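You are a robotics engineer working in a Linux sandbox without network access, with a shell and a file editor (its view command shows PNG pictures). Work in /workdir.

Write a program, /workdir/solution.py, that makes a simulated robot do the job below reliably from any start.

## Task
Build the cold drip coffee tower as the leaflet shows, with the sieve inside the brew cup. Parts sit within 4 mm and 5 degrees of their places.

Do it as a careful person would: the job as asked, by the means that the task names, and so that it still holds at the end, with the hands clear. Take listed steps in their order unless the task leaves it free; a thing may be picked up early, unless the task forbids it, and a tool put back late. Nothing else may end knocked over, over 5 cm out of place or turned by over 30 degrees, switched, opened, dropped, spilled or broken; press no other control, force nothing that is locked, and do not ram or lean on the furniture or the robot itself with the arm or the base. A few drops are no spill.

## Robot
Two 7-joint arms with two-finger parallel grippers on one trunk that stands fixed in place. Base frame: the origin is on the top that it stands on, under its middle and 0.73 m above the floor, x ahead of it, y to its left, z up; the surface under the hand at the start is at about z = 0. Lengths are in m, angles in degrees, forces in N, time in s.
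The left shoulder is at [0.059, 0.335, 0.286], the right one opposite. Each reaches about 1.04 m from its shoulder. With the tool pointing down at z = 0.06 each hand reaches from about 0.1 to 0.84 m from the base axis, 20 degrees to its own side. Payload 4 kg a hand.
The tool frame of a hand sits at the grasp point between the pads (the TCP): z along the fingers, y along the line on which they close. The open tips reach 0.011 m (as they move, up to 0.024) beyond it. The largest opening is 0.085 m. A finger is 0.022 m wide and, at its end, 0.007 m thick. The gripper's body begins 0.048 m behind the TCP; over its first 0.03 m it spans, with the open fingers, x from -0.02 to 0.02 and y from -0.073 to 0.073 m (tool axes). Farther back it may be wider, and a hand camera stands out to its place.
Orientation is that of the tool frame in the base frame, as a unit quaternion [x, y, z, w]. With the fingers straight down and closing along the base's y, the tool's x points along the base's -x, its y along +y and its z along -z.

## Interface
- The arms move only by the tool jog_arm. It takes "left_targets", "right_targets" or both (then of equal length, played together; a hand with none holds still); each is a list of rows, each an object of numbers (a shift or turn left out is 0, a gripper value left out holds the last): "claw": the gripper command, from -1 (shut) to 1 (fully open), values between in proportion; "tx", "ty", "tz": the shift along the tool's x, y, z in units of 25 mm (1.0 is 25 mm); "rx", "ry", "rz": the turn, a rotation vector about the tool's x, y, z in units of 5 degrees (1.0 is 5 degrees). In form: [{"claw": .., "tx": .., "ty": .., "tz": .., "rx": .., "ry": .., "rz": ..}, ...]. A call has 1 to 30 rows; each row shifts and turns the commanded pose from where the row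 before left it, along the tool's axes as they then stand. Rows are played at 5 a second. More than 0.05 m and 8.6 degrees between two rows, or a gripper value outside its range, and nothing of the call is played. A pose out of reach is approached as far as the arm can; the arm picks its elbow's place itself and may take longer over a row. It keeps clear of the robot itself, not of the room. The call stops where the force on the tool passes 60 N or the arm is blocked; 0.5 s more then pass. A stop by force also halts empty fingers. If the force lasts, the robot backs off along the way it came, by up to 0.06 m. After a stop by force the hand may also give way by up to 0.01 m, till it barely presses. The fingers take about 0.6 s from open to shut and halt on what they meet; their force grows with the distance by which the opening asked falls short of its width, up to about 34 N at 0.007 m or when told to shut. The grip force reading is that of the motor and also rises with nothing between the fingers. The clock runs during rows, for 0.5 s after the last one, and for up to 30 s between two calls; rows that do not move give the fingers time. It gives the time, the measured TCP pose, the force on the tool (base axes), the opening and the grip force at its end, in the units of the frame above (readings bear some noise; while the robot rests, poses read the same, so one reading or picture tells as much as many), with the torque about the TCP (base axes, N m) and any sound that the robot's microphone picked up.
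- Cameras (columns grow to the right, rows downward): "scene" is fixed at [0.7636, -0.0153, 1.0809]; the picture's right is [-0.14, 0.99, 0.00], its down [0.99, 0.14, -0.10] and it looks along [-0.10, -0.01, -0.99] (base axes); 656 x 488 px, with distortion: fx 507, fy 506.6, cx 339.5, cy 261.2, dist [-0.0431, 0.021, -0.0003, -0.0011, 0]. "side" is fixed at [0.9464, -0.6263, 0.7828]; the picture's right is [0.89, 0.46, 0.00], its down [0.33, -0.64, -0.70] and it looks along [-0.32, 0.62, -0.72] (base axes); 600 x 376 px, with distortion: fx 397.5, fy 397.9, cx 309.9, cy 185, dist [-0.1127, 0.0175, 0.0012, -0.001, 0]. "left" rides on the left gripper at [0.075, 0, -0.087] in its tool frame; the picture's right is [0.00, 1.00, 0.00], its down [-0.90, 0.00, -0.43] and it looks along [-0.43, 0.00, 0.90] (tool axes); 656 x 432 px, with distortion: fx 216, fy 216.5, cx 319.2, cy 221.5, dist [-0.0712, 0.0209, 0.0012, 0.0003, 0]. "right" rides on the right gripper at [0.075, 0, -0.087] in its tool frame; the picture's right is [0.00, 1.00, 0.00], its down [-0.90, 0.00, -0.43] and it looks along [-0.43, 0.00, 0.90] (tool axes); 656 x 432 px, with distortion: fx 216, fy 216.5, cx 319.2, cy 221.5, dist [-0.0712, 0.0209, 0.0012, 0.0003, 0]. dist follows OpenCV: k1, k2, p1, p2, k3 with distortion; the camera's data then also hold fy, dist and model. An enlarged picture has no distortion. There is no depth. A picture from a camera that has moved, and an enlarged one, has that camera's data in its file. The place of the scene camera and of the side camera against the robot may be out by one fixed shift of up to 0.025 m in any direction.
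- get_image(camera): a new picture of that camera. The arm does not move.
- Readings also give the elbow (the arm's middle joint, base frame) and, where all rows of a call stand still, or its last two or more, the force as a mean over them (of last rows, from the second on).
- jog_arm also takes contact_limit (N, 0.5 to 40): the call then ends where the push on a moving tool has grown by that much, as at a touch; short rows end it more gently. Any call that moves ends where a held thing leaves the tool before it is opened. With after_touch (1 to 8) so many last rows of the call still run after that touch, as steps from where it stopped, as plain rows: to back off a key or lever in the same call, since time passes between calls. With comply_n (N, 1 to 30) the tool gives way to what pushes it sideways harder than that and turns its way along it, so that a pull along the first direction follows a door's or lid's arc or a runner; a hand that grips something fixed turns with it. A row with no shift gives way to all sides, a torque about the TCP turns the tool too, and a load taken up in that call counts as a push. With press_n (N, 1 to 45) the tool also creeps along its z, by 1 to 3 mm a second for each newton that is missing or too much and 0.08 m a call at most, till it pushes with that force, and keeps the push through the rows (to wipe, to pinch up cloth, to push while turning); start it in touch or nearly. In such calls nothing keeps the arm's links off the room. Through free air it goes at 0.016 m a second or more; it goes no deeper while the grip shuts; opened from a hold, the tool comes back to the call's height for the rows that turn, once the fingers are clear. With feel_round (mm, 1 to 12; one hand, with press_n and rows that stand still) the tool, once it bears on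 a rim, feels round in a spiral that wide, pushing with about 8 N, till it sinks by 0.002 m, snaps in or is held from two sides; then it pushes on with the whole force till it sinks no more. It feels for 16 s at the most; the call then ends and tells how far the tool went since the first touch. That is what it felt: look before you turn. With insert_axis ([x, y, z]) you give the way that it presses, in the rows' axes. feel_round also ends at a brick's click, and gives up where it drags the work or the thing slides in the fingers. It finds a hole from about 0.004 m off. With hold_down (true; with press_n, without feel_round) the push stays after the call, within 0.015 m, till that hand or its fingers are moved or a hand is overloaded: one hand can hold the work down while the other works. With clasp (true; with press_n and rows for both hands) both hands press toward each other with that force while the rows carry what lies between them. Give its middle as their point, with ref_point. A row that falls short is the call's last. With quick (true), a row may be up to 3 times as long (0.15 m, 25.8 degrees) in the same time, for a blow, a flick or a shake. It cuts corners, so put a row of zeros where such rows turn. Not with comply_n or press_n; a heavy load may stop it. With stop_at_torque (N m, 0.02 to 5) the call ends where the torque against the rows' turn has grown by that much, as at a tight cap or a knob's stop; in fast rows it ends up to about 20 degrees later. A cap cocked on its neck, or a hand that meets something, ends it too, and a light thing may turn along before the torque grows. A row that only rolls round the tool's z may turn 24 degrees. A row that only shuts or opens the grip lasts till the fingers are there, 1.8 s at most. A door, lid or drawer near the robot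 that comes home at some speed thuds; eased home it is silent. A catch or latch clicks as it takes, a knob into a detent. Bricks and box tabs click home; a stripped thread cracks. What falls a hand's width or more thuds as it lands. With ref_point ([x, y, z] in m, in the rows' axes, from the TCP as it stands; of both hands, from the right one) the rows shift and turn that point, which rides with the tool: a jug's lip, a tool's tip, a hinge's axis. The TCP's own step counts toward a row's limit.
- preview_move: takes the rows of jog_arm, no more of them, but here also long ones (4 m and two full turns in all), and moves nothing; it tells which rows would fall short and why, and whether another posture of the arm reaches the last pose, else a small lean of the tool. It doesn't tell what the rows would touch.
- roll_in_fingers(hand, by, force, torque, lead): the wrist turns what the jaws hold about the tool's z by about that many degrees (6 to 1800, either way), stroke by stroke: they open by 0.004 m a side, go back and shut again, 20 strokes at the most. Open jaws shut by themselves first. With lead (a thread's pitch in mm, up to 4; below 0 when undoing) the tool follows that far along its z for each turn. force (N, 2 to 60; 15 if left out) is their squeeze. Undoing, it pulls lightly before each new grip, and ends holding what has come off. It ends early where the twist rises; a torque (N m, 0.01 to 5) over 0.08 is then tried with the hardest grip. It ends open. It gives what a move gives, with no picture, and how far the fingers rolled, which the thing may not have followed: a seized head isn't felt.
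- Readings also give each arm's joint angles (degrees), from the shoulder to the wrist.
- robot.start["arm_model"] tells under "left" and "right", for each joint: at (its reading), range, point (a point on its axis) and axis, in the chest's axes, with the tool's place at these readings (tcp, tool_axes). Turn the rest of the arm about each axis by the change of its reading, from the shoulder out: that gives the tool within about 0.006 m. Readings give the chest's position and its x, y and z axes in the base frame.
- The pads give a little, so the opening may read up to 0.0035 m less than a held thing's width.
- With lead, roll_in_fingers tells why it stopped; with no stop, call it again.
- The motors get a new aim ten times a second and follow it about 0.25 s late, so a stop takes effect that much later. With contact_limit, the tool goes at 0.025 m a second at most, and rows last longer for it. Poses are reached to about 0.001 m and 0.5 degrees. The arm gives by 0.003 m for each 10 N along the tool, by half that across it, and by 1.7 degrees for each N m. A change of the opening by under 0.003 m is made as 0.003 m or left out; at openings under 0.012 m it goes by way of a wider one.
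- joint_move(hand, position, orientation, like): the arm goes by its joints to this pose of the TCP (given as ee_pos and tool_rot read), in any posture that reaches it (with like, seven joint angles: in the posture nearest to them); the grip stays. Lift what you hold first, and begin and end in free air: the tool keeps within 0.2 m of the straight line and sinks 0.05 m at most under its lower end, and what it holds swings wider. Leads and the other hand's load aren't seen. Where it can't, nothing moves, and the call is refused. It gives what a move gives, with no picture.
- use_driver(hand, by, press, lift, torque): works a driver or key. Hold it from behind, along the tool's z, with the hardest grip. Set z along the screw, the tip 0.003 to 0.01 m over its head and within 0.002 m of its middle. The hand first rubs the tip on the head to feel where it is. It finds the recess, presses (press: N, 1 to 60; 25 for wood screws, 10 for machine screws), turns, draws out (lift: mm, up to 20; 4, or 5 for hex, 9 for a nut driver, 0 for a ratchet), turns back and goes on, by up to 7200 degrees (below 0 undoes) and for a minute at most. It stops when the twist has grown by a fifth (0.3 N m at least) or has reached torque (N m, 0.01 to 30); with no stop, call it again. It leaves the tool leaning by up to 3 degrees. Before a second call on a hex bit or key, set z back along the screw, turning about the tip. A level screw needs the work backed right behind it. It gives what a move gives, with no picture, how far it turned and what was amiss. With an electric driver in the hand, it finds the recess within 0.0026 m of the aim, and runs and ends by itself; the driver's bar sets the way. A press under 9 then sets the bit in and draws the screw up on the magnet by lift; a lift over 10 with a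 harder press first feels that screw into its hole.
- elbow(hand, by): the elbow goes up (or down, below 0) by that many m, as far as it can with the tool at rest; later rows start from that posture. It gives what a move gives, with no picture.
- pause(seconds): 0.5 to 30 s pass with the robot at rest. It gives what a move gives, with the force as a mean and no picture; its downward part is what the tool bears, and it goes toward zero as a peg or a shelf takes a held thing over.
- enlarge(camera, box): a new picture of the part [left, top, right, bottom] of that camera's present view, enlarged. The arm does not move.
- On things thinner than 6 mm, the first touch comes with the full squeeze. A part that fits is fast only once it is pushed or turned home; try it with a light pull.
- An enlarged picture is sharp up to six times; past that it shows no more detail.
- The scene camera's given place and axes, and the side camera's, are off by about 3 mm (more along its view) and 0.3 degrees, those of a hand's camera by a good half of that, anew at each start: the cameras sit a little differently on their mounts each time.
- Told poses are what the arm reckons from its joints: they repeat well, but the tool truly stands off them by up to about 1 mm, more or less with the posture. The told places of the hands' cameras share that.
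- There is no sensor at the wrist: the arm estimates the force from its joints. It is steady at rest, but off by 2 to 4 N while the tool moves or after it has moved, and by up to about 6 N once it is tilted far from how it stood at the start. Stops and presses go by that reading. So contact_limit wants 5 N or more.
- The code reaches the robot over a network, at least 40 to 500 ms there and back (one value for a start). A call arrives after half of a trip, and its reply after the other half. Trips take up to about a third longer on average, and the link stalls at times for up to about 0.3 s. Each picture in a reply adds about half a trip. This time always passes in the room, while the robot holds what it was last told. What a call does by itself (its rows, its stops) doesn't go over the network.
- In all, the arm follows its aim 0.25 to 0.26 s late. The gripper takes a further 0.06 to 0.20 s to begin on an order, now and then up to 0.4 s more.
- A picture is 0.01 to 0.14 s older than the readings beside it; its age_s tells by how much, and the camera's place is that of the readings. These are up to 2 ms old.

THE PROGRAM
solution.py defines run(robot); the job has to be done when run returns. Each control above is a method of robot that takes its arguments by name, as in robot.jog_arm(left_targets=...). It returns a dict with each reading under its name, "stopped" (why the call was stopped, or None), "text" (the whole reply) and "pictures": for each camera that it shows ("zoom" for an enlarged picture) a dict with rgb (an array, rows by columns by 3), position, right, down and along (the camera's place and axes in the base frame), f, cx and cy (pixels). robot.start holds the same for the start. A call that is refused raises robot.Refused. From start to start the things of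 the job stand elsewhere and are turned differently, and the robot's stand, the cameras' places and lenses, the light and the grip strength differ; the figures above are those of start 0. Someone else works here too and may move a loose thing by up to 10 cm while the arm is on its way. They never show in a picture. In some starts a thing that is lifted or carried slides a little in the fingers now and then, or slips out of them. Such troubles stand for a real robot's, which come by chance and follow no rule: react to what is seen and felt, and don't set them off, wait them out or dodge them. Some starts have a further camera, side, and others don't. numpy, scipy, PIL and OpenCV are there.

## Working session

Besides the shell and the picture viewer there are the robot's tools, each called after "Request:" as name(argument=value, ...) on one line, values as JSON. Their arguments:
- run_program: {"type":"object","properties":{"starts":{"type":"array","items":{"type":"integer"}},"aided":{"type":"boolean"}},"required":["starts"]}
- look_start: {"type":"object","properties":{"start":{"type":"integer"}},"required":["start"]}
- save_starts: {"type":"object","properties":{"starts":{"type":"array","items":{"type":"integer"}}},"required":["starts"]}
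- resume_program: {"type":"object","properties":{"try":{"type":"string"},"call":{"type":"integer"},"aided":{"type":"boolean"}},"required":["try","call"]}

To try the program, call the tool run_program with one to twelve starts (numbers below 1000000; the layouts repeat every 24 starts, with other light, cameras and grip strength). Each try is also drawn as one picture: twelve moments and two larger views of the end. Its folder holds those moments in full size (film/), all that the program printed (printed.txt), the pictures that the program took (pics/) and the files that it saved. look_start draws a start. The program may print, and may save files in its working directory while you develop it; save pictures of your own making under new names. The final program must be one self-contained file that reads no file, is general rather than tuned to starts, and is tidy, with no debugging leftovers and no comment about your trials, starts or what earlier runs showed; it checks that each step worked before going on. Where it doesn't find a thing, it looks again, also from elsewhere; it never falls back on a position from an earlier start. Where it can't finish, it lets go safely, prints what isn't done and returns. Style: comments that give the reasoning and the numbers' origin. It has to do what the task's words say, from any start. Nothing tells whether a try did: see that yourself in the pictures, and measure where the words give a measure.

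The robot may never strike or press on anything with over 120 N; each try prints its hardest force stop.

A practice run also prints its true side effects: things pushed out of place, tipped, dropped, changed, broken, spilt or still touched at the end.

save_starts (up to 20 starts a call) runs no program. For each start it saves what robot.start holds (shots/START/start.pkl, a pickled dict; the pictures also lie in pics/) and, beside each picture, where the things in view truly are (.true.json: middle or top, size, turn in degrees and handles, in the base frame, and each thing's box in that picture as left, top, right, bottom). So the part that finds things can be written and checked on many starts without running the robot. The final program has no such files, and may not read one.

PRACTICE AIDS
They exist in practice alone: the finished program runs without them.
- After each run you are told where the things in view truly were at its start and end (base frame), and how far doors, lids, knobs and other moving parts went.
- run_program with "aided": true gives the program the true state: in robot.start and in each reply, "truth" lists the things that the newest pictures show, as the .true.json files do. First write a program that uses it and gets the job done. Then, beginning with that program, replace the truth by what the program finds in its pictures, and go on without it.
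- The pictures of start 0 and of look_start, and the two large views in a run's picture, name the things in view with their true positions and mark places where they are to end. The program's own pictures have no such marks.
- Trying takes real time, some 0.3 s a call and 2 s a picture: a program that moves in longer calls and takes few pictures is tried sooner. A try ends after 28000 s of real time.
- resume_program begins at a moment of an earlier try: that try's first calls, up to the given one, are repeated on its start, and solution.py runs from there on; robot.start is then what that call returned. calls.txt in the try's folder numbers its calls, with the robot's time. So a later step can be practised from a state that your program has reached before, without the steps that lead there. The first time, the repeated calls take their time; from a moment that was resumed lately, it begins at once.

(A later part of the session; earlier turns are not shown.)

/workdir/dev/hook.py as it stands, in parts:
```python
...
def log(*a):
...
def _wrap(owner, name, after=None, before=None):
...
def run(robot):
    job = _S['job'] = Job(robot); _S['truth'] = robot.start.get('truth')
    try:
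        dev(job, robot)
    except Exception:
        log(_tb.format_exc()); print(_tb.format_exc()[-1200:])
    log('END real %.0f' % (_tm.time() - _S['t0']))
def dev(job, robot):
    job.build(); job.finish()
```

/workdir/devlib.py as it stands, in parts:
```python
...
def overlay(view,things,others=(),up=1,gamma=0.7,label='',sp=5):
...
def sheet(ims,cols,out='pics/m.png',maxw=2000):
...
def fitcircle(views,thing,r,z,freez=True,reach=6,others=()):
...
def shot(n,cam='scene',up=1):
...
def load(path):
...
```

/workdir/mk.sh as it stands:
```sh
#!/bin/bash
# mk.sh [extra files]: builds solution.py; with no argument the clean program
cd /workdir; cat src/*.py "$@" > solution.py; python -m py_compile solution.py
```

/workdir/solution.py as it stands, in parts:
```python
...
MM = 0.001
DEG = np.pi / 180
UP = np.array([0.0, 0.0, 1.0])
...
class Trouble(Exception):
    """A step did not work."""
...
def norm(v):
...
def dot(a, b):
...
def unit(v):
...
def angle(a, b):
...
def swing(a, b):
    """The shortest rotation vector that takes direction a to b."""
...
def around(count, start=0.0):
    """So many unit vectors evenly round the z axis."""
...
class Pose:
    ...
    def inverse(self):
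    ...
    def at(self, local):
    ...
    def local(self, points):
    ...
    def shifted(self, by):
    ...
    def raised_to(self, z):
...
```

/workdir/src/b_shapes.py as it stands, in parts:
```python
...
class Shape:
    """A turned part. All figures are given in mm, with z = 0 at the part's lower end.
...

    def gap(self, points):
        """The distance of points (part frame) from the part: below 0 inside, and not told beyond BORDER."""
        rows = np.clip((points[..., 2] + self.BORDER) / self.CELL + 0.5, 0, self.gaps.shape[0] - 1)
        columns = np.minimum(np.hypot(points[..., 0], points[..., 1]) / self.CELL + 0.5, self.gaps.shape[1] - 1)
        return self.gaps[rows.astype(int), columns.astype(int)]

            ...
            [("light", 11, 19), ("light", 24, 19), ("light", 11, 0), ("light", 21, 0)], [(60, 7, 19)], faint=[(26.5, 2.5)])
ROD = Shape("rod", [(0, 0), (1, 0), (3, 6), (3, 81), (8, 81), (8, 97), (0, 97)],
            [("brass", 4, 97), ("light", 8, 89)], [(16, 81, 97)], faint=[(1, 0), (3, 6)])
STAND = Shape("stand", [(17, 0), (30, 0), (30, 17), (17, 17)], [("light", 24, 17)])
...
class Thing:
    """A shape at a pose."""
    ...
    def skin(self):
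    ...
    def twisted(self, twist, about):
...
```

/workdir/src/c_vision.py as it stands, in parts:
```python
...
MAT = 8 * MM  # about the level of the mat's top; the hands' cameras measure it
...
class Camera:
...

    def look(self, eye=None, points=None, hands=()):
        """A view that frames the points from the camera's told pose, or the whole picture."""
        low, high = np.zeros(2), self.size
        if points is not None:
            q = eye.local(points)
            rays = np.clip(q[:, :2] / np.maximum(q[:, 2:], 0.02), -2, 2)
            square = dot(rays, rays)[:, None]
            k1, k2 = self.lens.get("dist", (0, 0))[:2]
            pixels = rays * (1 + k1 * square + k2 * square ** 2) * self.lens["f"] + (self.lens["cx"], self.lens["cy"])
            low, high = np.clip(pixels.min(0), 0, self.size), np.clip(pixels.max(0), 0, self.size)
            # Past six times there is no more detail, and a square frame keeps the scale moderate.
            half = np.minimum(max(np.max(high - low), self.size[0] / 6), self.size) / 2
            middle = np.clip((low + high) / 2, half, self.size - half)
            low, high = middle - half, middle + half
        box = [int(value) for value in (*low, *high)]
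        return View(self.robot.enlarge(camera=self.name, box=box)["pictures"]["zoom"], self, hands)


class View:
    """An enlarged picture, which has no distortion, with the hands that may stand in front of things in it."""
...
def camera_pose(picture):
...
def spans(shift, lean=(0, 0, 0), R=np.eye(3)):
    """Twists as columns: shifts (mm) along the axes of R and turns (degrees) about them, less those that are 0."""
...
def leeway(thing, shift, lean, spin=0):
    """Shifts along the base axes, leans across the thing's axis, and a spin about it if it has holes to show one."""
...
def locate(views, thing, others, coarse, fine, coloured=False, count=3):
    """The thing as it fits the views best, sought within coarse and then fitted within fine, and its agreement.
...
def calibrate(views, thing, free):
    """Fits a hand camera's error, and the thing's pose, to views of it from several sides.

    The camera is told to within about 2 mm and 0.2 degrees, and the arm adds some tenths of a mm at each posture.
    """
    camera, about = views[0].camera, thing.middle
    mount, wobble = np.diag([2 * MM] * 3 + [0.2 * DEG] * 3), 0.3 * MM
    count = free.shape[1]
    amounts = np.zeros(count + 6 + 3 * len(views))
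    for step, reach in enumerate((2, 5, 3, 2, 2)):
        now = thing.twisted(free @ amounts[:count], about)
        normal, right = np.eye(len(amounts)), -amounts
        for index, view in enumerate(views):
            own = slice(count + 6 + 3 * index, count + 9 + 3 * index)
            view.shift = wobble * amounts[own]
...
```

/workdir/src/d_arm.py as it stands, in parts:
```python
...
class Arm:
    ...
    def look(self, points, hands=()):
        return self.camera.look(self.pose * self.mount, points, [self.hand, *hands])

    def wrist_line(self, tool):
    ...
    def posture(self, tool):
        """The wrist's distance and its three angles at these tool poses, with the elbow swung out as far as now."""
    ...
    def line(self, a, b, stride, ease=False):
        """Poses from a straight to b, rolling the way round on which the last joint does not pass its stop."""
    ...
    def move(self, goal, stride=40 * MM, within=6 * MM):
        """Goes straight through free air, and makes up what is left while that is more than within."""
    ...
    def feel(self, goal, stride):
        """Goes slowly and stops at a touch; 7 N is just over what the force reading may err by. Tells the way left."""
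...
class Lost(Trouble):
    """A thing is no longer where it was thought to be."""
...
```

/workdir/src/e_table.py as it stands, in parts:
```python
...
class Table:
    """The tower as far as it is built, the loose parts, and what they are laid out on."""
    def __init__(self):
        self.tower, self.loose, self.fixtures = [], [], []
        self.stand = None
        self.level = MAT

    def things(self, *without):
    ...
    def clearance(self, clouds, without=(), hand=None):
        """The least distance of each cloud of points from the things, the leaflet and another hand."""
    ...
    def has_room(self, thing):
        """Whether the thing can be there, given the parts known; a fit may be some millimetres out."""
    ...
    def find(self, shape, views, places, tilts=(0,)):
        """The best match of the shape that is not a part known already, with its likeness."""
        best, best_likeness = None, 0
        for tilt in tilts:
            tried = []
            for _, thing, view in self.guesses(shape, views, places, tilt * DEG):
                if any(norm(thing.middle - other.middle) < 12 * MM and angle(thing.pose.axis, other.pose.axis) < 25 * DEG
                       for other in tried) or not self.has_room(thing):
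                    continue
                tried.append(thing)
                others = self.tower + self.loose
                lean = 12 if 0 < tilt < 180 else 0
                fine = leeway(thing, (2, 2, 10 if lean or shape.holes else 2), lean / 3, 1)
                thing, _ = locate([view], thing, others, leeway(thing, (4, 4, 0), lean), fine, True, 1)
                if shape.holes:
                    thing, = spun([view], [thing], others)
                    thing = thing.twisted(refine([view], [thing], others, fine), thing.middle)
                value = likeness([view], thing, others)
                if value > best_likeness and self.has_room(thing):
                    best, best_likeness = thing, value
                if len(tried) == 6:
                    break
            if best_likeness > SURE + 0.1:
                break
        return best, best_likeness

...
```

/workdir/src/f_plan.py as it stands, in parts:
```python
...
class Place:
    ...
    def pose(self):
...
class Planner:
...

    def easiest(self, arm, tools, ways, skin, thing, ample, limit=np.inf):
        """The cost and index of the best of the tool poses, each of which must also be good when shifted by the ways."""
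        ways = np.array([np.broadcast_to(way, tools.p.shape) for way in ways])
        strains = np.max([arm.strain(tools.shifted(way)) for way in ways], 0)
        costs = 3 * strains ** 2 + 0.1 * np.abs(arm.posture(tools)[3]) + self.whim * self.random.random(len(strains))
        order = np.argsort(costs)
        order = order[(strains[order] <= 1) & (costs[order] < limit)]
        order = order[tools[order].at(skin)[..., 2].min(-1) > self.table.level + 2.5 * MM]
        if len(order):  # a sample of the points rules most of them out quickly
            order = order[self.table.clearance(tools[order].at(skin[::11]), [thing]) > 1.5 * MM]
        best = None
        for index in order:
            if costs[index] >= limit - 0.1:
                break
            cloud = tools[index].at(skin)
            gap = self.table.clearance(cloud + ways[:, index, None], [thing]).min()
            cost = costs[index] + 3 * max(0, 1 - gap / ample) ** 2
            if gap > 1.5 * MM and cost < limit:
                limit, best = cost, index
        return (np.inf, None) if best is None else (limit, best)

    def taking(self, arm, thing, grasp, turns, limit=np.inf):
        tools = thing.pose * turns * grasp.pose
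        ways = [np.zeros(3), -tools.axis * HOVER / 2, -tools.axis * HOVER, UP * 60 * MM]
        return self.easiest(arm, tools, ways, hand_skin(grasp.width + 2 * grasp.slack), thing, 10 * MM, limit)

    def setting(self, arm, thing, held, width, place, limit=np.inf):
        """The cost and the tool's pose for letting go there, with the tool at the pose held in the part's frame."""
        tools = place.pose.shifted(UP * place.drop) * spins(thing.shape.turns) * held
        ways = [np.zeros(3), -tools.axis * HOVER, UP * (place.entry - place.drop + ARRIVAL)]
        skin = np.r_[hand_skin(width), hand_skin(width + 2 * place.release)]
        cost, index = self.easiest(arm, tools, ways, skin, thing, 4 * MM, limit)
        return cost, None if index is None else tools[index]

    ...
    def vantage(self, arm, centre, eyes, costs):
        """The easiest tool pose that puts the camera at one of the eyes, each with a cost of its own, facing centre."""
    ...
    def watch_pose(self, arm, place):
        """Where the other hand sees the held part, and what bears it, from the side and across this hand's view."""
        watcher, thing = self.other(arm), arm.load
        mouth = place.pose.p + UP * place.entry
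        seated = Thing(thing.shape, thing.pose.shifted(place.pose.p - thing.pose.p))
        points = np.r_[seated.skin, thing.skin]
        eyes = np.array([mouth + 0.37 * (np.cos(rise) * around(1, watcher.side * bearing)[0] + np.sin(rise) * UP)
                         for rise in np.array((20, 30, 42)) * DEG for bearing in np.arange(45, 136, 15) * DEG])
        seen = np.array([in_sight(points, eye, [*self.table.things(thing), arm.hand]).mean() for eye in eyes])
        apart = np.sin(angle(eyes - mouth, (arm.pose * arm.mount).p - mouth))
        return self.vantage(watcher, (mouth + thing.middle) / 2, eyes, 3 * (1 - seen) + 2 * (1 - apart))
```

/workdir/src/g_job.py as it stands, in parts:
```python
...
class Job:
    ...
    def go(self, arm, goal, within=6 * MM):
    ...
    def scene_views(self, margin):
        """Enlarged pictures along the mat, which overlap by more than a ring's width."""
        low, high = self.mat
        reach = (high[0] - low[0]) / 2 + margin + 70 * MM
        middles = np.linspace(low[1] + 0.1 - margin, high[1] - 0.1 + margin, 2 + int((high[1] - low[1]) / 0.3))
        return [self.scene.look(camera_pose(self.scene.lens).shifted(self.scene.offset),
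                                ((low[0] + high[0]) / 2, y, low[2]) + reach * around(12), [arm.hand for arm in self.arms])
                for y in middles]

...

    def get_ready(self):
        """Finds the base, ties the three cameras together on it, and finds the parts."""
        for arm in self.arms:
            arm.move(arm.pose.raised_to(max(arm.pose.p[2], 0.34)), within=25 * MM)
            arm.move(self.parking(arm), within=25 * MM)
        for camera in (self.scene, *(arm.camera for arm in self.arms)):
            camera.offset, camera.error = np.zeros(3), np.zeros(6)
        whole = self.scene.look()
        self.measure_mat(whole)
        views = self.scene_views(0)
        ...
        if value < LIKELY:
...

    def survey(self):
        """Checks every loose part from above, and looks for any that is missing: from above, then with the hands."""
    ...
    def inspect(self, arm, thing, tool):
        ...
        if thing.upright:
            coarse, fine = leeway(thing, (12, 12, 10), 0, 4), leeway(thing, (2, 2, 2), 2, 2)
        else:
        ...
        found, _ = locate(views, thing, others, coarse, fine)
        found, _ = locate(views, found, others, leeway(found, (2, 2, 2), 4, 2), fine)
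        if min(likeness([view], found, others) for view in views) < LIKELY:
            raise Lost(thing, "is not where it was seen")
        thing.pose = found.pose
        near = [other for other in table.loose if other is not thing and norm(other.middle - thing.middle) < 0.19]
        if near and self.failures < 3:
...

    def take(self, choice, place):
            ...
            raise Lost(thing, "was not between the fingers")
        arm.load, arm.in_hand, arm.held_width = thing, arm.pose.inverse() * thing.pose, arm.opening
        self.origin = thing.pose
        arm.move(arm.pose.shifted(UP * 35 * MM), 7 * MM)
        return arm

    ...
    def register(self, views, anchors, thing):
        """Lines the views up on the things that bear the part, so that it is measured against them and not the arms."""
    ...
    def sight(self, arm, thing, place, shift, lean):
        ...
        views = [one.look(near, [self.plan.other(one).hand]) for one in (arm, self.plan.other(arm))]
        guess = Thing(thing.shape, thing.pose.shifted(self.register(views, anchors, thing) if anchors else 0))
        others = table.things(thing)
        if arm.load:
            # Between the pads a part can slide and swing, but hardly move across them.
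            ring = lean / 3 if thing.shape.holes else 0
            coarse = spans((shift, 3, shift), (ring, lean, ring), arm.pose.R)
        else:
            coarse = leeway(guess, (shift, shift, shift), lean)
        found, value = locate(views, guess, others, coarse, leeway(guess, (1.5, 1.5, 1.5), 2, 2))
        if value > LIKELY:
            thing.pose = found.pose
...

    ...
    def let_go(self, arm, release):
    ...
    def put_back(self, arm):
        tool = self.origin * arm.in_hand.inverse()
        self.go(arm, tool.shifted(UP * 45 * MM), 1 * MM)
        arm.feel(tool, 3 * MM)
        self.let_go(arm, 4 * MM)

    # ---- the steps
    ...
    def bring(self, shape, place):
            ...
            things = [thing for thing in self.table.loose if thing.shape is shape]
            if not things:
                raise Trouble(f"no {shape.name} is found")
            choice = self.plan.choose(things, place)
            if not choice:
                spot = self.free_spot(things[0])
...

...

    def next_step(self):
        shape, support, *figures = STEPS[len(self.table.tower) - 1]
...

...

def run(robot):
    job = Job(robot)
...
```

```bash
cd /workdir; python - <<'E'
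import re
def sub(f,a,b,n=1):
    s=open(f).read(); assert s.count(a)>=1,(f,a); assert n==0 or s.count(a)==n,(f,a,s.count(a)); open(f,'w').write(s.replace(a,b))
# --- rod model
sub('src/b_shapes.py','''ROD = Shape("rod", [(0, 0), (1, 0), (3, 6), (3, 81), (8, 81), (8, 97), (0, 97)],
            [("brass", 4, 97), ("light", 8, 89)], [(16, 81, 97)], faint=[(1, 0), (3, 6)])''',
'''ROD = Shape("rod", [(0, 0), (1, 0), (3, 6), (3, 81), (7.8, 81), (7.8, 96), (6.8, 97), (0, 97)],
            [("brass", 4, 97), ("light", 7.8, 89)], [(16, 81, 97)], faint=[(1, 0), (3, 6)])''')
# --- camera place from the TCP
sub('src/c_vision.py','''    def look(self, eye=None, points=None, hands=()):
        """A view that frames the points from the camera's told pose, or the whole picture."""
        low, high = np.zeros(2), self.size
        if points is not None:
            q = eye.local(points)
''','''    def look(self, eye, points=None, hands=()):
        """A view from the told pose eye that frames the points, or the whole picture."""
        low, high = np.zeros(2), self.size
        if points is not None:
            q = eye.shifted(self.offset).local(points)
''')
sub('src/c_vision.py','''        return View(self.robot.enlarge(camera=self.name, box=box)["pictures"]["zoom"], self, hands)
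''','''        picture = self.robot.enlarge(camera=self.name, box=box)["pictures"]["zoom"]
        # A hand camera's told place is off the arm's by a shift that does not turn with the hand, so the arm's is used.
        return View(dict(picture, position=eye.p), self, hands)
''')
sub('src/d_arm.py','''        return self.camera.look(self.pose * self.mount, points, [self.hand, *hands])
''','''        return self.camera.look((self.pose * self.mount).shifted(-self.camera.offset), points, [self.hand, *hands])

    def pinched(self, thing):
        """The thing as flat pads hold a round part: its axis midway between them and square to their closing line."""
        if thing.shape.holes:
            return thing
        held = self.pose.inverse() * thing.pose
        pinch = held.p + held.axis * dot(UP * 12 * MM - held.p, held.axis)
        return Thing(thing.shape, self.pose * held.twisted(np.r_[0, -pinch[1], 0, swing(held.axis, held.axis * (1, 0, 1))], pinch))
''')
sub('src/g_job.py','''        return [self.scene.look(camera_pose(self.scene.lens).shifted(self.scene.offset),
                                ((low[0] + high[0]) / 2, y, low[2]) + reach * around(12), [arm.hand for arm in self.arms])
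                for y in middles]''','''        return [self.scene.look(camera_pose(self.scene.lens), ((low[0] + high[0]) / 2, y, low[2]) + reach * around(12),
                                [arm.hand for arm in self.arms]) for y in middles]''')
sub('src/g_job.py','whole = self.scene.look()','whole = self.scene.look(camera_pose(self.scene.lens))')
sub('src/c_vision.py','''    The camera is told to within about 2 mm and 0.2 degrees, and the arm adds some tenths of a mm at each posture.
''','''    The camera is told to within about 2.5 mm and 0.2 degrees, and the arm adds some tenths of a mm at each posture.
''')
sub('src/c_vision.py','np.diag([2 * MM] * 3 + [0.2 * DEG] * 3), 0.3 * MM','np.diag([2.5 * MM] * 3 + [0.2 * DEG] * 3), 0.4 * MM')
# --- pad prior
sub('src/g_job.py','''        guess = Thing(thing.shape, thing.pose.shifted(self.register(views, anchors, thing) if anchors else 0))
        others = table.things(thing)
        if arm.load:
            # Between the pads a part can slide and swing, but hardly move across them.
            ring = lean / 3 if thing.shape.holes else 0
            coarse = spans((shift, 3, shift), (ring, lean, ring), arm.pose.R)
        else:
            coarse = leeway(guess, (shift, shift, shift), lean)
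        found, value = locate(views, guess, others, coarse, leeway(guess, (1.5, 1.5, 1.5), 2, 2))
''','''        moved = self.register(views, anchors, thing) if anchors else 0
        if arm.load:
            # Between the pads a part can slide and swing, but hardly move across them. A ring's rim has more play.
            guess, ring = arm.pinched(thing), lean / 3 if thing.shape.holes else 0
            coarse = spans((shift, 2, shift), (ring, lean, ring), arm.pose.R)
            fine = spans((1.5, 1, 1.5), (2, 2, 2) if ring else (0.7, 2, 0.7), arm.pose.R)
        else:
            guess = Thing(thing.shape, thing.pose.shifted(moved))
            coarse, fine = leeway(guess, (shift, shift, shift), lean), leeway(guess, (1.5, 1.5, 1.5), 2, 2)
        found, value = locate(views, guess, table.things(thing), coarse, fine)
''')
sub('src/g_job.py','''        arm.load, arm.in_hand, arm.held_width = thing, arm.pose.inverse() * thing.pose, arm.opening
        self.origin = thing.pose
''','''        self.origin = arm.pinched(thing).pose
        arm.load, arm.in_hand, arm.held_width = thing, arm.pose.inverse() * self.origin, arm.opening
''')
sub('src/g_job.py','''        found, _ = locate(views, found, others, leeway(found, (2, 2, 2), 4, 2), fine)
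        if min(''','''        if not thing.upright:
            found, _ = locate(views, found, others, leeway(found, (2, 2, 2), 4, 2), fine)
        if min(''')
sub('src/g_job.py','coarse, fine = leeway(thing, (12, 12, 10), 0, 4), leeway(thing, (2, 2, 2), 2, 2)','coarse, fine = leeway(thing, (12, 12, 10), 0, 4), leeway(thing, (2, 2, 2), 1, 2)')
sub('src/f_plan.py','''        """Where the other hand sees the held part, and what bears it, from the side and across this hand's view."""''',
'''        """Where the other hand sees the held part and what bears it, along the closing line, about which a part swings."""''')
sub('src/f_plan.py','''        apart = np.sin(angle(eyes - mouth, (arm.pose * arm.mount).p - mouth))
        return self.vantage(watcher, (mouth + thing.middle) / 2, eyes, 3 * (1 - seen) + 2 * (1 - apart))''',
'''        along = np.abs(unit(eyes - mouth) @ arm.pose.R[:, 1])
        costs = 3 * (1 - seen) + 2 * (1 - along) + 2 * self.whim * self.random.random(len(eyes))
        return self.vantage(watcher, (mouth + thing.middle) / 2, eyes, costs)''')
# --- hysteresis
sub('src/f_plan.py','''    def easiest(self, arm, tools, ways, skin, thing, ample, limit=np.inf):
        """The cost and index of the best of the tool poses, each of which must also be good when shifted by the ways."""
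''','''    def easiest(self, arm, tools, ways, skin, thing, ample, limit):
        """The cost and index of the best of the tool poses, each of which must also be good when shifted by the ways.

        With no limit to the cost, a choice made earlier is being checked; it may then use up the margins that it left.
        """
        least, bearable, limit = (0, 1.25, np.inf) if limit is None else (1.5 * MM, 1, limit)
''')
sub('src/f_plan.py','''        order = order[(strains[order] <= 1) & (costs[order] < limit)]
        order = order[tools[order].at(skin)[..., 2].min(-1) > self.table.level + 2.5 * MM]
        if len(order):  # a sample of the points rules most of them out quickly
            order = order[self.table.clearance(tools[order].at(skin[::11]), [thing]) > 1.5 * MM]
''','''        order = order[(strains[order] <= bearable) & (costs[order] < limit)]
        order = order[tools[order].at(skin)[..., 2].min(-1) > self.table.level + least + 1 * MM]
        if len(order):  # a sample of the points rules most of them out quickly
            order = order[self.table.clearance(tools[order].at(skin[::11]), [thing]) > least]
''')
sub('src/f_plan.py','if gap > 1.5 * MM and cost < limit:','if gap > least and cost < limit:')
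sub('src/f_plan.py','def taking(self, arm, thing, grasp, turns, limit=np.inf):','def taking(self, arm, thing, grasp, turns, limit=None):')
sub('src/f_plan.py','def setting(self, arm, thing, held, width, place, limit=np.inf):','def setting(self, arm, thing, held, width, place, limit=None):')
# --- put back by feel
sub('src/g_job.py','''        tool = self.origin * arm.in_hand.inverse()
        self.go(arm, tool.shifted(UP * 45 * MM), 1 * MM)
        arm.feel(tool, 3 * MM)
        self.let_go(arm, 4 * MM)
''','''        """Sets the held part down where it was taken. If it stood in a hole, it feels round for that."""
        tool = self.origin * arm.in_hand.inverse()
        self.go(arm, tool.shifted(UP * 45 * MM))
        for dither in (np.zeros(3), *(3 * MM * around(6)), np.zeros(3)):
            arm.move(arm.pose.raised_to(tool.p[2] + 45 * MM), 8 * MM)
            arm.move(tool.shifted(dither + UP * 40 * MM), within=1 * MM)
            if arm.feel(tool.shifted(dither), 4 * MM) < 6 * MM:
                break
        self.let_go(arm, 4 * MM)
''')
# --- mirages
sub('src/e_table.py','''        self.stand = None
        self.level = MAT
''','''        self.mirages = []  # finds that a closer look has not borne out
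        self.stand = None
        self.level = MAT
''')
sub('src/e_table.py','''                if any(norm(thing.middle - other.middle) < 12 * MM and angle(thing.pose.axis, other.pose.axis) < 25 * DEG
                       for other in tried) or not self.has_room(thing):
                    continue
''','''                if any(map(thing.matches, tried + self.mirages)) or not self.has_room(thing):
                    continue
''')
sub('src/e_table.py','''                if value > best_likeness and self.has_room(thing):''','''                if value > best_likeness and self.has_room(thing) and not any(map(thing.matches, self.mirages)):''')
sub('src/b_shapes.py','''    def gap(self, points):
        return self.shape.gap(self.pose.local(points))
''','''    def matches(self, other):
        """Whether the other is the same shape at much the same pose."""
        return (other.shape is self.shape and norm(self.middle - other.middle) < 12 * MM
                and angle(self.pose.axis, other.pose.axis) < 25 * DEG)

    def gap(self, points):
        return self.shape.gap(self.pose.local(points))
''')
sub('src/g_job.py','''            raise Lost(thing, "is not where it was seen")
        thing.pose = found.pose
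''','''            table.mirages.append(thing)
            raise Lost(thing, "is not where it was seen")
        thing.pose = found.pose
''')
sub('src/g_job.py','''            if not things:
                raise Trouble(f"no {shape.name} is found")
''','''            if not things:
                self.table.mirages.clear()
                raise Trouble(f"no {shape.name} is found")
''')
E
cat >> dev/hook.py <<'E'
# ---- snapshots for resume_program
import io as _io, base64 as _b64, zlib as _zl
class _Pk(_pk.Pickler):
    def persistent_id(self, o):
        if o is _S.get('robot'): return ('robot',)
        if isinstance(o, Shape): return ('shape', o.name)
        if isinstance(o, type) and globals().get(o.__name__) is o: return ('class', o.__name__)
        if isinstance(o, np.ndarray) and o.dtype == np.uint8 and o.ndim == 3: return ('image', o.shape)
class _Up(_pk.Unpickler):
    def persistent_load(self, i):
        if i[0] == 'robot': return _S['robot']
        if i[0] == 'image': return np.zeros(i[1], np.uint8)
        if i[0] == 'class': return globals()[i[1]]
        return next(s for s in globals().values() if isinstance(s, Shape) and s.name == i[1])
def _snap(tag):
    f = _io.BytesIO(); _Pk(f).dump(_S['job']); name = 's%04d_%s.pkl' % (_S['calls'], tag.replace(' ', '_'))
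    open(name, 'wb').write(f.getvalue()); log('SNAP', name)
class _Counted:
    def __init__(self, robot): self._r = robot; self.start = robot.start; self.Refused = robot.Refused
    def __getattr__(self, name):
        def call(**k):
            _S['calls'] += 1
            r = getattr(self._r, name)(**k)
            if r.get('truth'): _S['truth'] = r['truth']
            return r
        return call
_wrap(Job, 'next_step', lambda r, b, dt, self: _snap('step%d' % (len(self.table.tower) - 1)))
_wrap(Job, 'get_ready', lambda r, b, dt, self: _snap('ready'))
_wrap(Job, 'survey', None, lambda self: _snap('survey'))
_RESUME = None
def run(robot):
    robot = _S['robot'] = _Counted(robot); _S['truth'] = robot.start.get('truth'); _S['calls'] = 0
    if _RESUME:
        _S['calls'] = _RESUME[0]; job = _Up(_io.BytesIO(_zl.decompress(_b64.b64decode(_RESUME[1])))).load()
        fresh = Table()
        for k, v in vars(fresh).items(): vars(job.table).setdefault(k, v)
    else:
        job = Job(robot)
    _S['job'] = job
    try:
        if _RESUME and 'survey' in _RESUME[2]:
            job.failures = min(job.failures, 1); job.survey()
        dev(job, robot)
    except Exception:
        log(_tb.format_exc()); print(_tb.format_exc()[-1200:])
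    log('END real %.0f' % (_tm.time() - _S['t0']))
E
python - <<'E'
s=open('/workdir/dev/hook.py').read()
a=s.index('def run(robot):'); b=s.index('def dev(job')
open('/workdir/dev/hook.py','w').write(s[:a]+s[b:])
E
cat > res.py <<'E'
# res.py RUN call : builds a dev solution.py that resumes from that snapshot
import sys,glob,base64,zlib,os
f=glob.glob(f'/workdir/runs/{sys.argv[1]}/s{int(sys.argv[2]):04d}_*.pkl')[0]
open('/workdir/dev/resume.py','w').write('_RESUME = (%d, %r, %r)\n'%(int(sys.argv[2]),base64.b64encode(zlib.compress(open(f,'rb').read())),os.path.basename(f)))
os.system('/workdir/mk.sh dev/hook.py dev/resume.py '+' '.join(sys.argv[3:])); print(f)
E
cat > t15.py <<'E'
from devlib import *
for n in (93,):
    d=load(f'runs/014_start2/d{n:03d}'); t=d['thing']
    f,v=locate(d['views'],t,d['others'],leeway(t,(12,12,10),0,4),leeway(t,(2,2,2),1,2)); print(f.pose.p*1000,f.middle*1000,angle(f.pose.axis,UP)/DEG,v)
    sheet([overlay(v,[f],d['others']) for v in d['views']],2)
    for r,z in ((6.8,97),(7.8,96),(7.8,81)): print(fitcircle(d['views'],f,r*MM,z*MM,reach=3))
print([t for t in shot(2)[1] if 'rod' in t['name']])
E
python t15.py; ./mk.sh dev/hook.py
```

```text
[705.8724  24.5286   8.7068] [705.0064  24.9328  57.1974] 1.129182595549501 0.826727675792543
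(6.62, 97.04, 0.38, 180)
(7.68, 96.22, 0.39, 180)
(7.69, 80.6, 0.38, 77)
[{'name': 'brass valve rod', 'centre': [0.704, 0.026, 0.057], 'size': [0.016, 0.016, 0.097], 'yaw': 90.0, 'tilt': 1, 'foot_top_z': [0.008, 0.105], 'box': [318, 271, 325, 280]}]
```

```bash
cd /workdir; python - <<'E'
s=open('dev/hook.py').read()
s=s.replace("""            if r.get('truth'): _S['truth'] = r['truth']
""","""            if r.get('truth'): _truth(r['truth'])
""")
s=s.replace("""class _Counted:""","""_SEEN = {}
def _truth(tr):
    _S['truth'] = tr; j = _S['job']
    for t in (tr['things'] if isinstance(tr, dict) else tr):
        c = np.array(t.get('centre', (0, 0, 0))); old = _SEEN.setdefault(t['name'], [])
        if not any(norm(c - o) < 0.004 for o in old):
            old.append(c)
            if _S['calls'] > 12 and not any(a.load and norm(a.load.middle - c) < 0.004 for a in j.arms): log('      TRUTH', t['name'], c * 1000, 'tilt', t.get('tilt'))
class _Counted:""")
open('dev/hook.py','w').write(s)
E
./mk.sh dev/hook.py
```

```text
(no output)
```

Request:
run_program(starts=[1,3,4,7], aided=true)

```text
start 1: the program ran to its end; ended at 518 s after 312 calls; force stops 0; side effects: none; picture: runs/015_start1/film.png
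truly, at the start (base frame, m): long post middle [0.695, -0.175, 0.085], turned 90.0 degrees; short post middle [0.695, 0.325, 0.058], turned 90.0 degrees; long post middle [0.695, -0.235, 0.085], turned 90.0 degrees; short post middle [0.695, 0.385, 0.058], turned 90.0 degrees; long post middle [0.695, -0.295, 0.085], turned 90.0 degrees; short post middle [0.695, 0.445, 0.058], turned 90.0 degrees; wooden ring middle [0.525, -0.245, 0.023], turned 90.0 degrees; wooden ring middle [0.525, 0.395, 0.023], turned 90.0 degrees; small carafe middle [0.48, -0.09, 0.049], turned 90.0 degrees; steel brew cup middle [0.579, -0.115, 0.038], turned 107.0 degrees; coffee sieve middle [0.734, 0.023, 0.03], turned 29.0 degrees; white drip dish middle [0.584, 0.213, 0.019], turned 15.0 degrees; blue water reservoir middle [0.48, 0.24, 0.061], turned 90.0 degrees; reservoir lid middle [0.725, 0.26, 0.018], turned -142.0 degrees; brass valve rod middle [0.704, 0.126, 0.057], turned 90.0 degrees; coffee tower leaflet middle [0.233, -0.049, 0.133], turned 98.0 degrees
truly, at the end (base frame, m): long post middle [0.581, 0.127, 0.09], turned 120.0 degrees; short post middle [0.695, 0.325, 0.058], turned 90.0 degrees; long post middle [0.58, 0.023, 0.09], turned 90.0 degrees; short post middle [0.695, 0.385, 0.058], turned 90.0 degrees; long post middle [0.49, 0.075, 0.09], turned 120.0 degrees; short post middle [0.695, 0.445, 0.058], turned 90.0 degrees; wooden ring middle [0.525, -0.245, 0.023], turned 90.0 degrees; wooden ring middle [0.55, 0.076, 0.148], turned -30.0 degrees; small carafe middle [0.55, 0.074, 0.069], turned 105.0 degrees; steel brew cup middle [0.551, 0.075, 0.15], turned 121.0 degrees; coffee sieve middle [0.551, 0.076, 0.146], turned 40.0 degrees; white drip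 dish middle [0.584, 0.213, 0.019], turned 14.0 degrees; blue water reservoir middle [0.48, 0.24, 0.061], turned 90.0 degrees; reservoir lid middle [0.725, 0.26, 0.018], turned -142.0 degrees; brass valve rod middle [0.704, 0.126, 0.057], turned 90.0 degrees
Trouble: the sieve does not sit right.
Trouble: there is no way to take the sieve.
Trouble: there is no way to take the sieve.
Trouble: there is no way to take the sieve.
Trouble: there is no way to take the sieve.
Trouble: there is no way to take the sieve.
Trouble: there is no way to take the sieve.
Trouble: there is no way to take the sieve.
Not in place: sieve, dish, short post, short post, short post, ring, reservoir, lid, rod.

start 3: the program ran to its end; ended at 1048 s after 658 calls; force stops 0; side effects: none; picture: runs/015_start3/film.png
truly, at the start (base frame, m): long post middle [0.695, -0.275, 0.085], turned 90.0 degrees; short post middle [0.695, 0.225, 0.058], turned 90.0 degrees; long post middle [0.695, -0.335, 0.085], turned 90.0 degrees; short post middle [0.695, 0.285, 0.058], turned 90.0 degrees; long post middle [0.695, -0.395, 0.085], turned 90.0 degrees; short post middle [0.695, 0.345, 0.058], turned 90.0 degrees; wooden ring middle [0.525, -0.345, 0.023], turned 90.0 degrees; wooden ring middle [0.525, 0.295, 0.023], turned 90.0 degrees; small carafe middle [0.495, -0.181, 0.049], turned 92.0 degrees; steel brew cup middle [0.634, -0.208, 0.038], turned -109.0 degrees; coffee sieve middle [0.726, -0.068, 0.03], turned 25.0 degrees; white drip dish middle [0.63, 0.141, 0.019], turned -179.0 degrees; blue water reservoir middle [0.517, 0.137, 0.061], turned -143.0 degrees; reservoir lid middle [0.72, 0.111, 0.018], turned 121.0 degrees; brass valve rod middle [0.704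, 0.026, 0.057], turned 90.0 degrees; coffee tower leaflet middle [0.234, -0.182, 0.133], turned 93.0 degrees
truly, at the end (base frame, m): long post middle [0.579, -0.077, 0.09], turned 92.0 degrees; short post middle [0.49, -0.025, 0.202], turned 75.0 degrees; long post middle [0.58, 0.027, 0.09], turned 90.0 degrees; short post middle [0.58, -0.077, 0.202], turned 117.0 degrees; long post middle [0.49, -0.025, 0.09], turned 135.0 degrees; short post middle [0.58, 0.027, 0.202], turned 61.0 degrees; wooden ring middle [0.55, -0.025, 0.148], turned 89.0 degrees; wooden ring middle [0.549, -0.025, 0.242], turned 91.0 degrees; small carafe middle [0.55, -0.025, 0.069], turned 121.0 degrees; steel brew cup middle [0.549, -0.024, 0.15], turned -94.0 degrees; coffee sieve middle [0.549, -0.025, 0.146], turned 57.0 degrees; white drip dish middle [0.549, -0.024, 0.184], turned 154.0 degrees; blue water reservoir middle [0.549, -0.025, 0.269], turned 173.0 degrees; reservoir lid middle [0.548, -0.025, 0.324], turned 120.0 degrees; brass valve rod middle [0.547, -0.025, 0.302], turned 121.0 degrees
Trouble: the hand met something on its way to the dish.
The tower is built.

start 4: the program ran to its end; ended at 1208 s after 676 calls; force stops 0; side effects: none; picture: runs/015_start4/film.png
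truly, at the start (base frame, m): long post middle [0.695, -0.175, 0.085], turned 90.0 degrees; short post middle [0.695, 0.325, 0.058], turned 90.0 degrees; long post middle [0.695, -0.235, 0.085], turned 90.0 degrees; short post middle [0.695, 0.385, 0.058], turned 90.0 degrees; long post middle [0.695, -0.295, 0.085], turned 90.0 degrees; short post middle [0.695, 0.445, 0.058], turned 90.0 degrees; wooden ring middle [0.525, -0.245, 0.023], turned 90.0 degrees; wooden ring middle [0.525, 0.395, 0.023], turned 90.0 degrees; small carafe middle [0.488, -0.105, 0.049], turned 33.0 degrees; steel brew cup middle [0.614, -0.06, 0.038], turned 17.0 degrees; coffee sieve middle [0.695, -0.075, 0.03], turned 90.0 degrees; white drip dish middle [0.59, 0.24, 0.019], turned 90.0 degrees; blue water reservoir middle [0.502, 0.167, 0.047], turned 51.0 degrees; reservoir lid middle [0.701, 0.003, 0.018], turned -172.0 degrees; brass valve rod middle [0.704, 0.126, 0.057], turned 90.0 degrees; tower base middle [0.55, 0.075, 0.021], turned 90.0 degrees
truly, at the end (base frame, m): long post middle [0.58, 0.127, 0.09], turned 150.0 degrees; short post middle [0.581, 0.024, 0.202], turned 90.0 degrees; long post middle [0.49, 0.075, 0.09], turned 120.0 degrees; short post middle [0.581, 0.127, 0.202], turned 90.0 degrees; long post middle [0.58, 0.023, 0.09], turned 90.0 degrees; short post middle [0.49, 0.076, 0.202], turned 45.0 degrees; wooden ring middle [0.55, 0.076, 0.242], turned -30.0 degrees; wooden ring middle [0.551, 0.075, 0.148], turned -30.0 degrees; small carafe middle [0.549, 0.076, 0.069], turned 47.0 degrees; steel brew cup middle [0.551, 0.075, 0.15], turned -13.0 degrees; coffee sieve middle [0.552, 0.076, 0.146], turned 122.0 degrees; white drip dish middle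 [0.551, 0.075, 0.184], turned 29.0 degrees; blue water reservoir middle [0.55, 0.076, 0.269], turned -165.0 degrees; reservoir lid middle [0.551, 0.077, 0.324], turned 172.0 degrees; brass valve rod middle [0.551, 0.078, 0.302], turned 135.0 degrees
Trouble: the dish was not between the fingers.
The tower is built.

start 7: the program ran to its end; ended at 965 s after 573 calls; force stops 0; side effects: none; picture: runs/015_start7/film.png
truly, at the start (base frame, m): long post middle [0.695, -0.175, 0.085], turned 90.0 degrees; short post middle [0.695, 0.325, 0.058], turned 90.0 degrees; long post middle [0.695, -0.235, 0.085], turned 90.0 degrees; short post middle [0.695, 0.385, 0.058], turned 90.0 degrees; long post middle [0.695, -0.295, 0.085], turned 90.0 degrees; short post middle [0.695, 0.445, 0.058], turned 90.0 degrees; wooden ring middle [0.525, -0.245, 0.023], turned 90.0 degrees; wooden ring middle [0.525, 0.395, 0.023], turned 90.0 degrees; small carafe middle [0.479, -0.061, 0.049], turned -162.0 degrees; steel brew cup middle [0.59, -0.09, 0.038], turned 90.0 degrees; coffee sieve middle [0.675, 0.182, 0.03], turned 92.0 degrees; white drip dish middle [0.581, 0.207, 0.019], turned -169.0 degrees; blue water reservoir middle [0.48, 0.24, 0.061], turned 90.0 degrees; reservoir lid middle [0.703, 0.042, 0.018], turned 88.0 degrees; brass valve rod middle [0.704, 0.126, 0.057], turned 90.0 degrees; coffee tower leaflet middle [0.216, -0.059, 0.133], turned 90.0 degrees
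truly, at the end (base frame, m): long post middle [0.58, 0.023, 0.09], turned 90.0 degrees; short post middle [0.58, 0.127, 0.202], turned 105.0 degrees; long post middle [0.58, 0.127, 0.09], turned 150.0 degrees; short post middle [0.49, 0.075, 0.202], turned 60.0 degrees; long post middle [0.49, 0.075, 0.09], turned 142.0 degrees; short post middle [0.58, 0.023, 0.202], turned 75.0 degrees; wooden ring middle [0.55, 0.075, 0.242], turned -150.0 degrees; wooden ring middle [0.551, 0.075, 0.148], turned -30.0 degrees; small carafe middle [0.549, 0.076, 0.069], turned -162.0 degrees; steel brew cup middle [0.55, 0.075, 0.15], turned 105.0 degrees; coffee sieve middle [0.551, 0.075, 0.146], turned 73.0 degrees; white drip dish middle [0.55, 0.075, 0.184], turned 40.0 degrees; blue water reservoir middle [0.549, 0.076, 0.269], turned 30.0 degrees; reservoir lid middle [0.55, 0.077, 0.324], turned 54.0 degrees; brass valve rod middle [0.55, 0.077, 0.302], turned 135.0 degrees
The tower is built.
```

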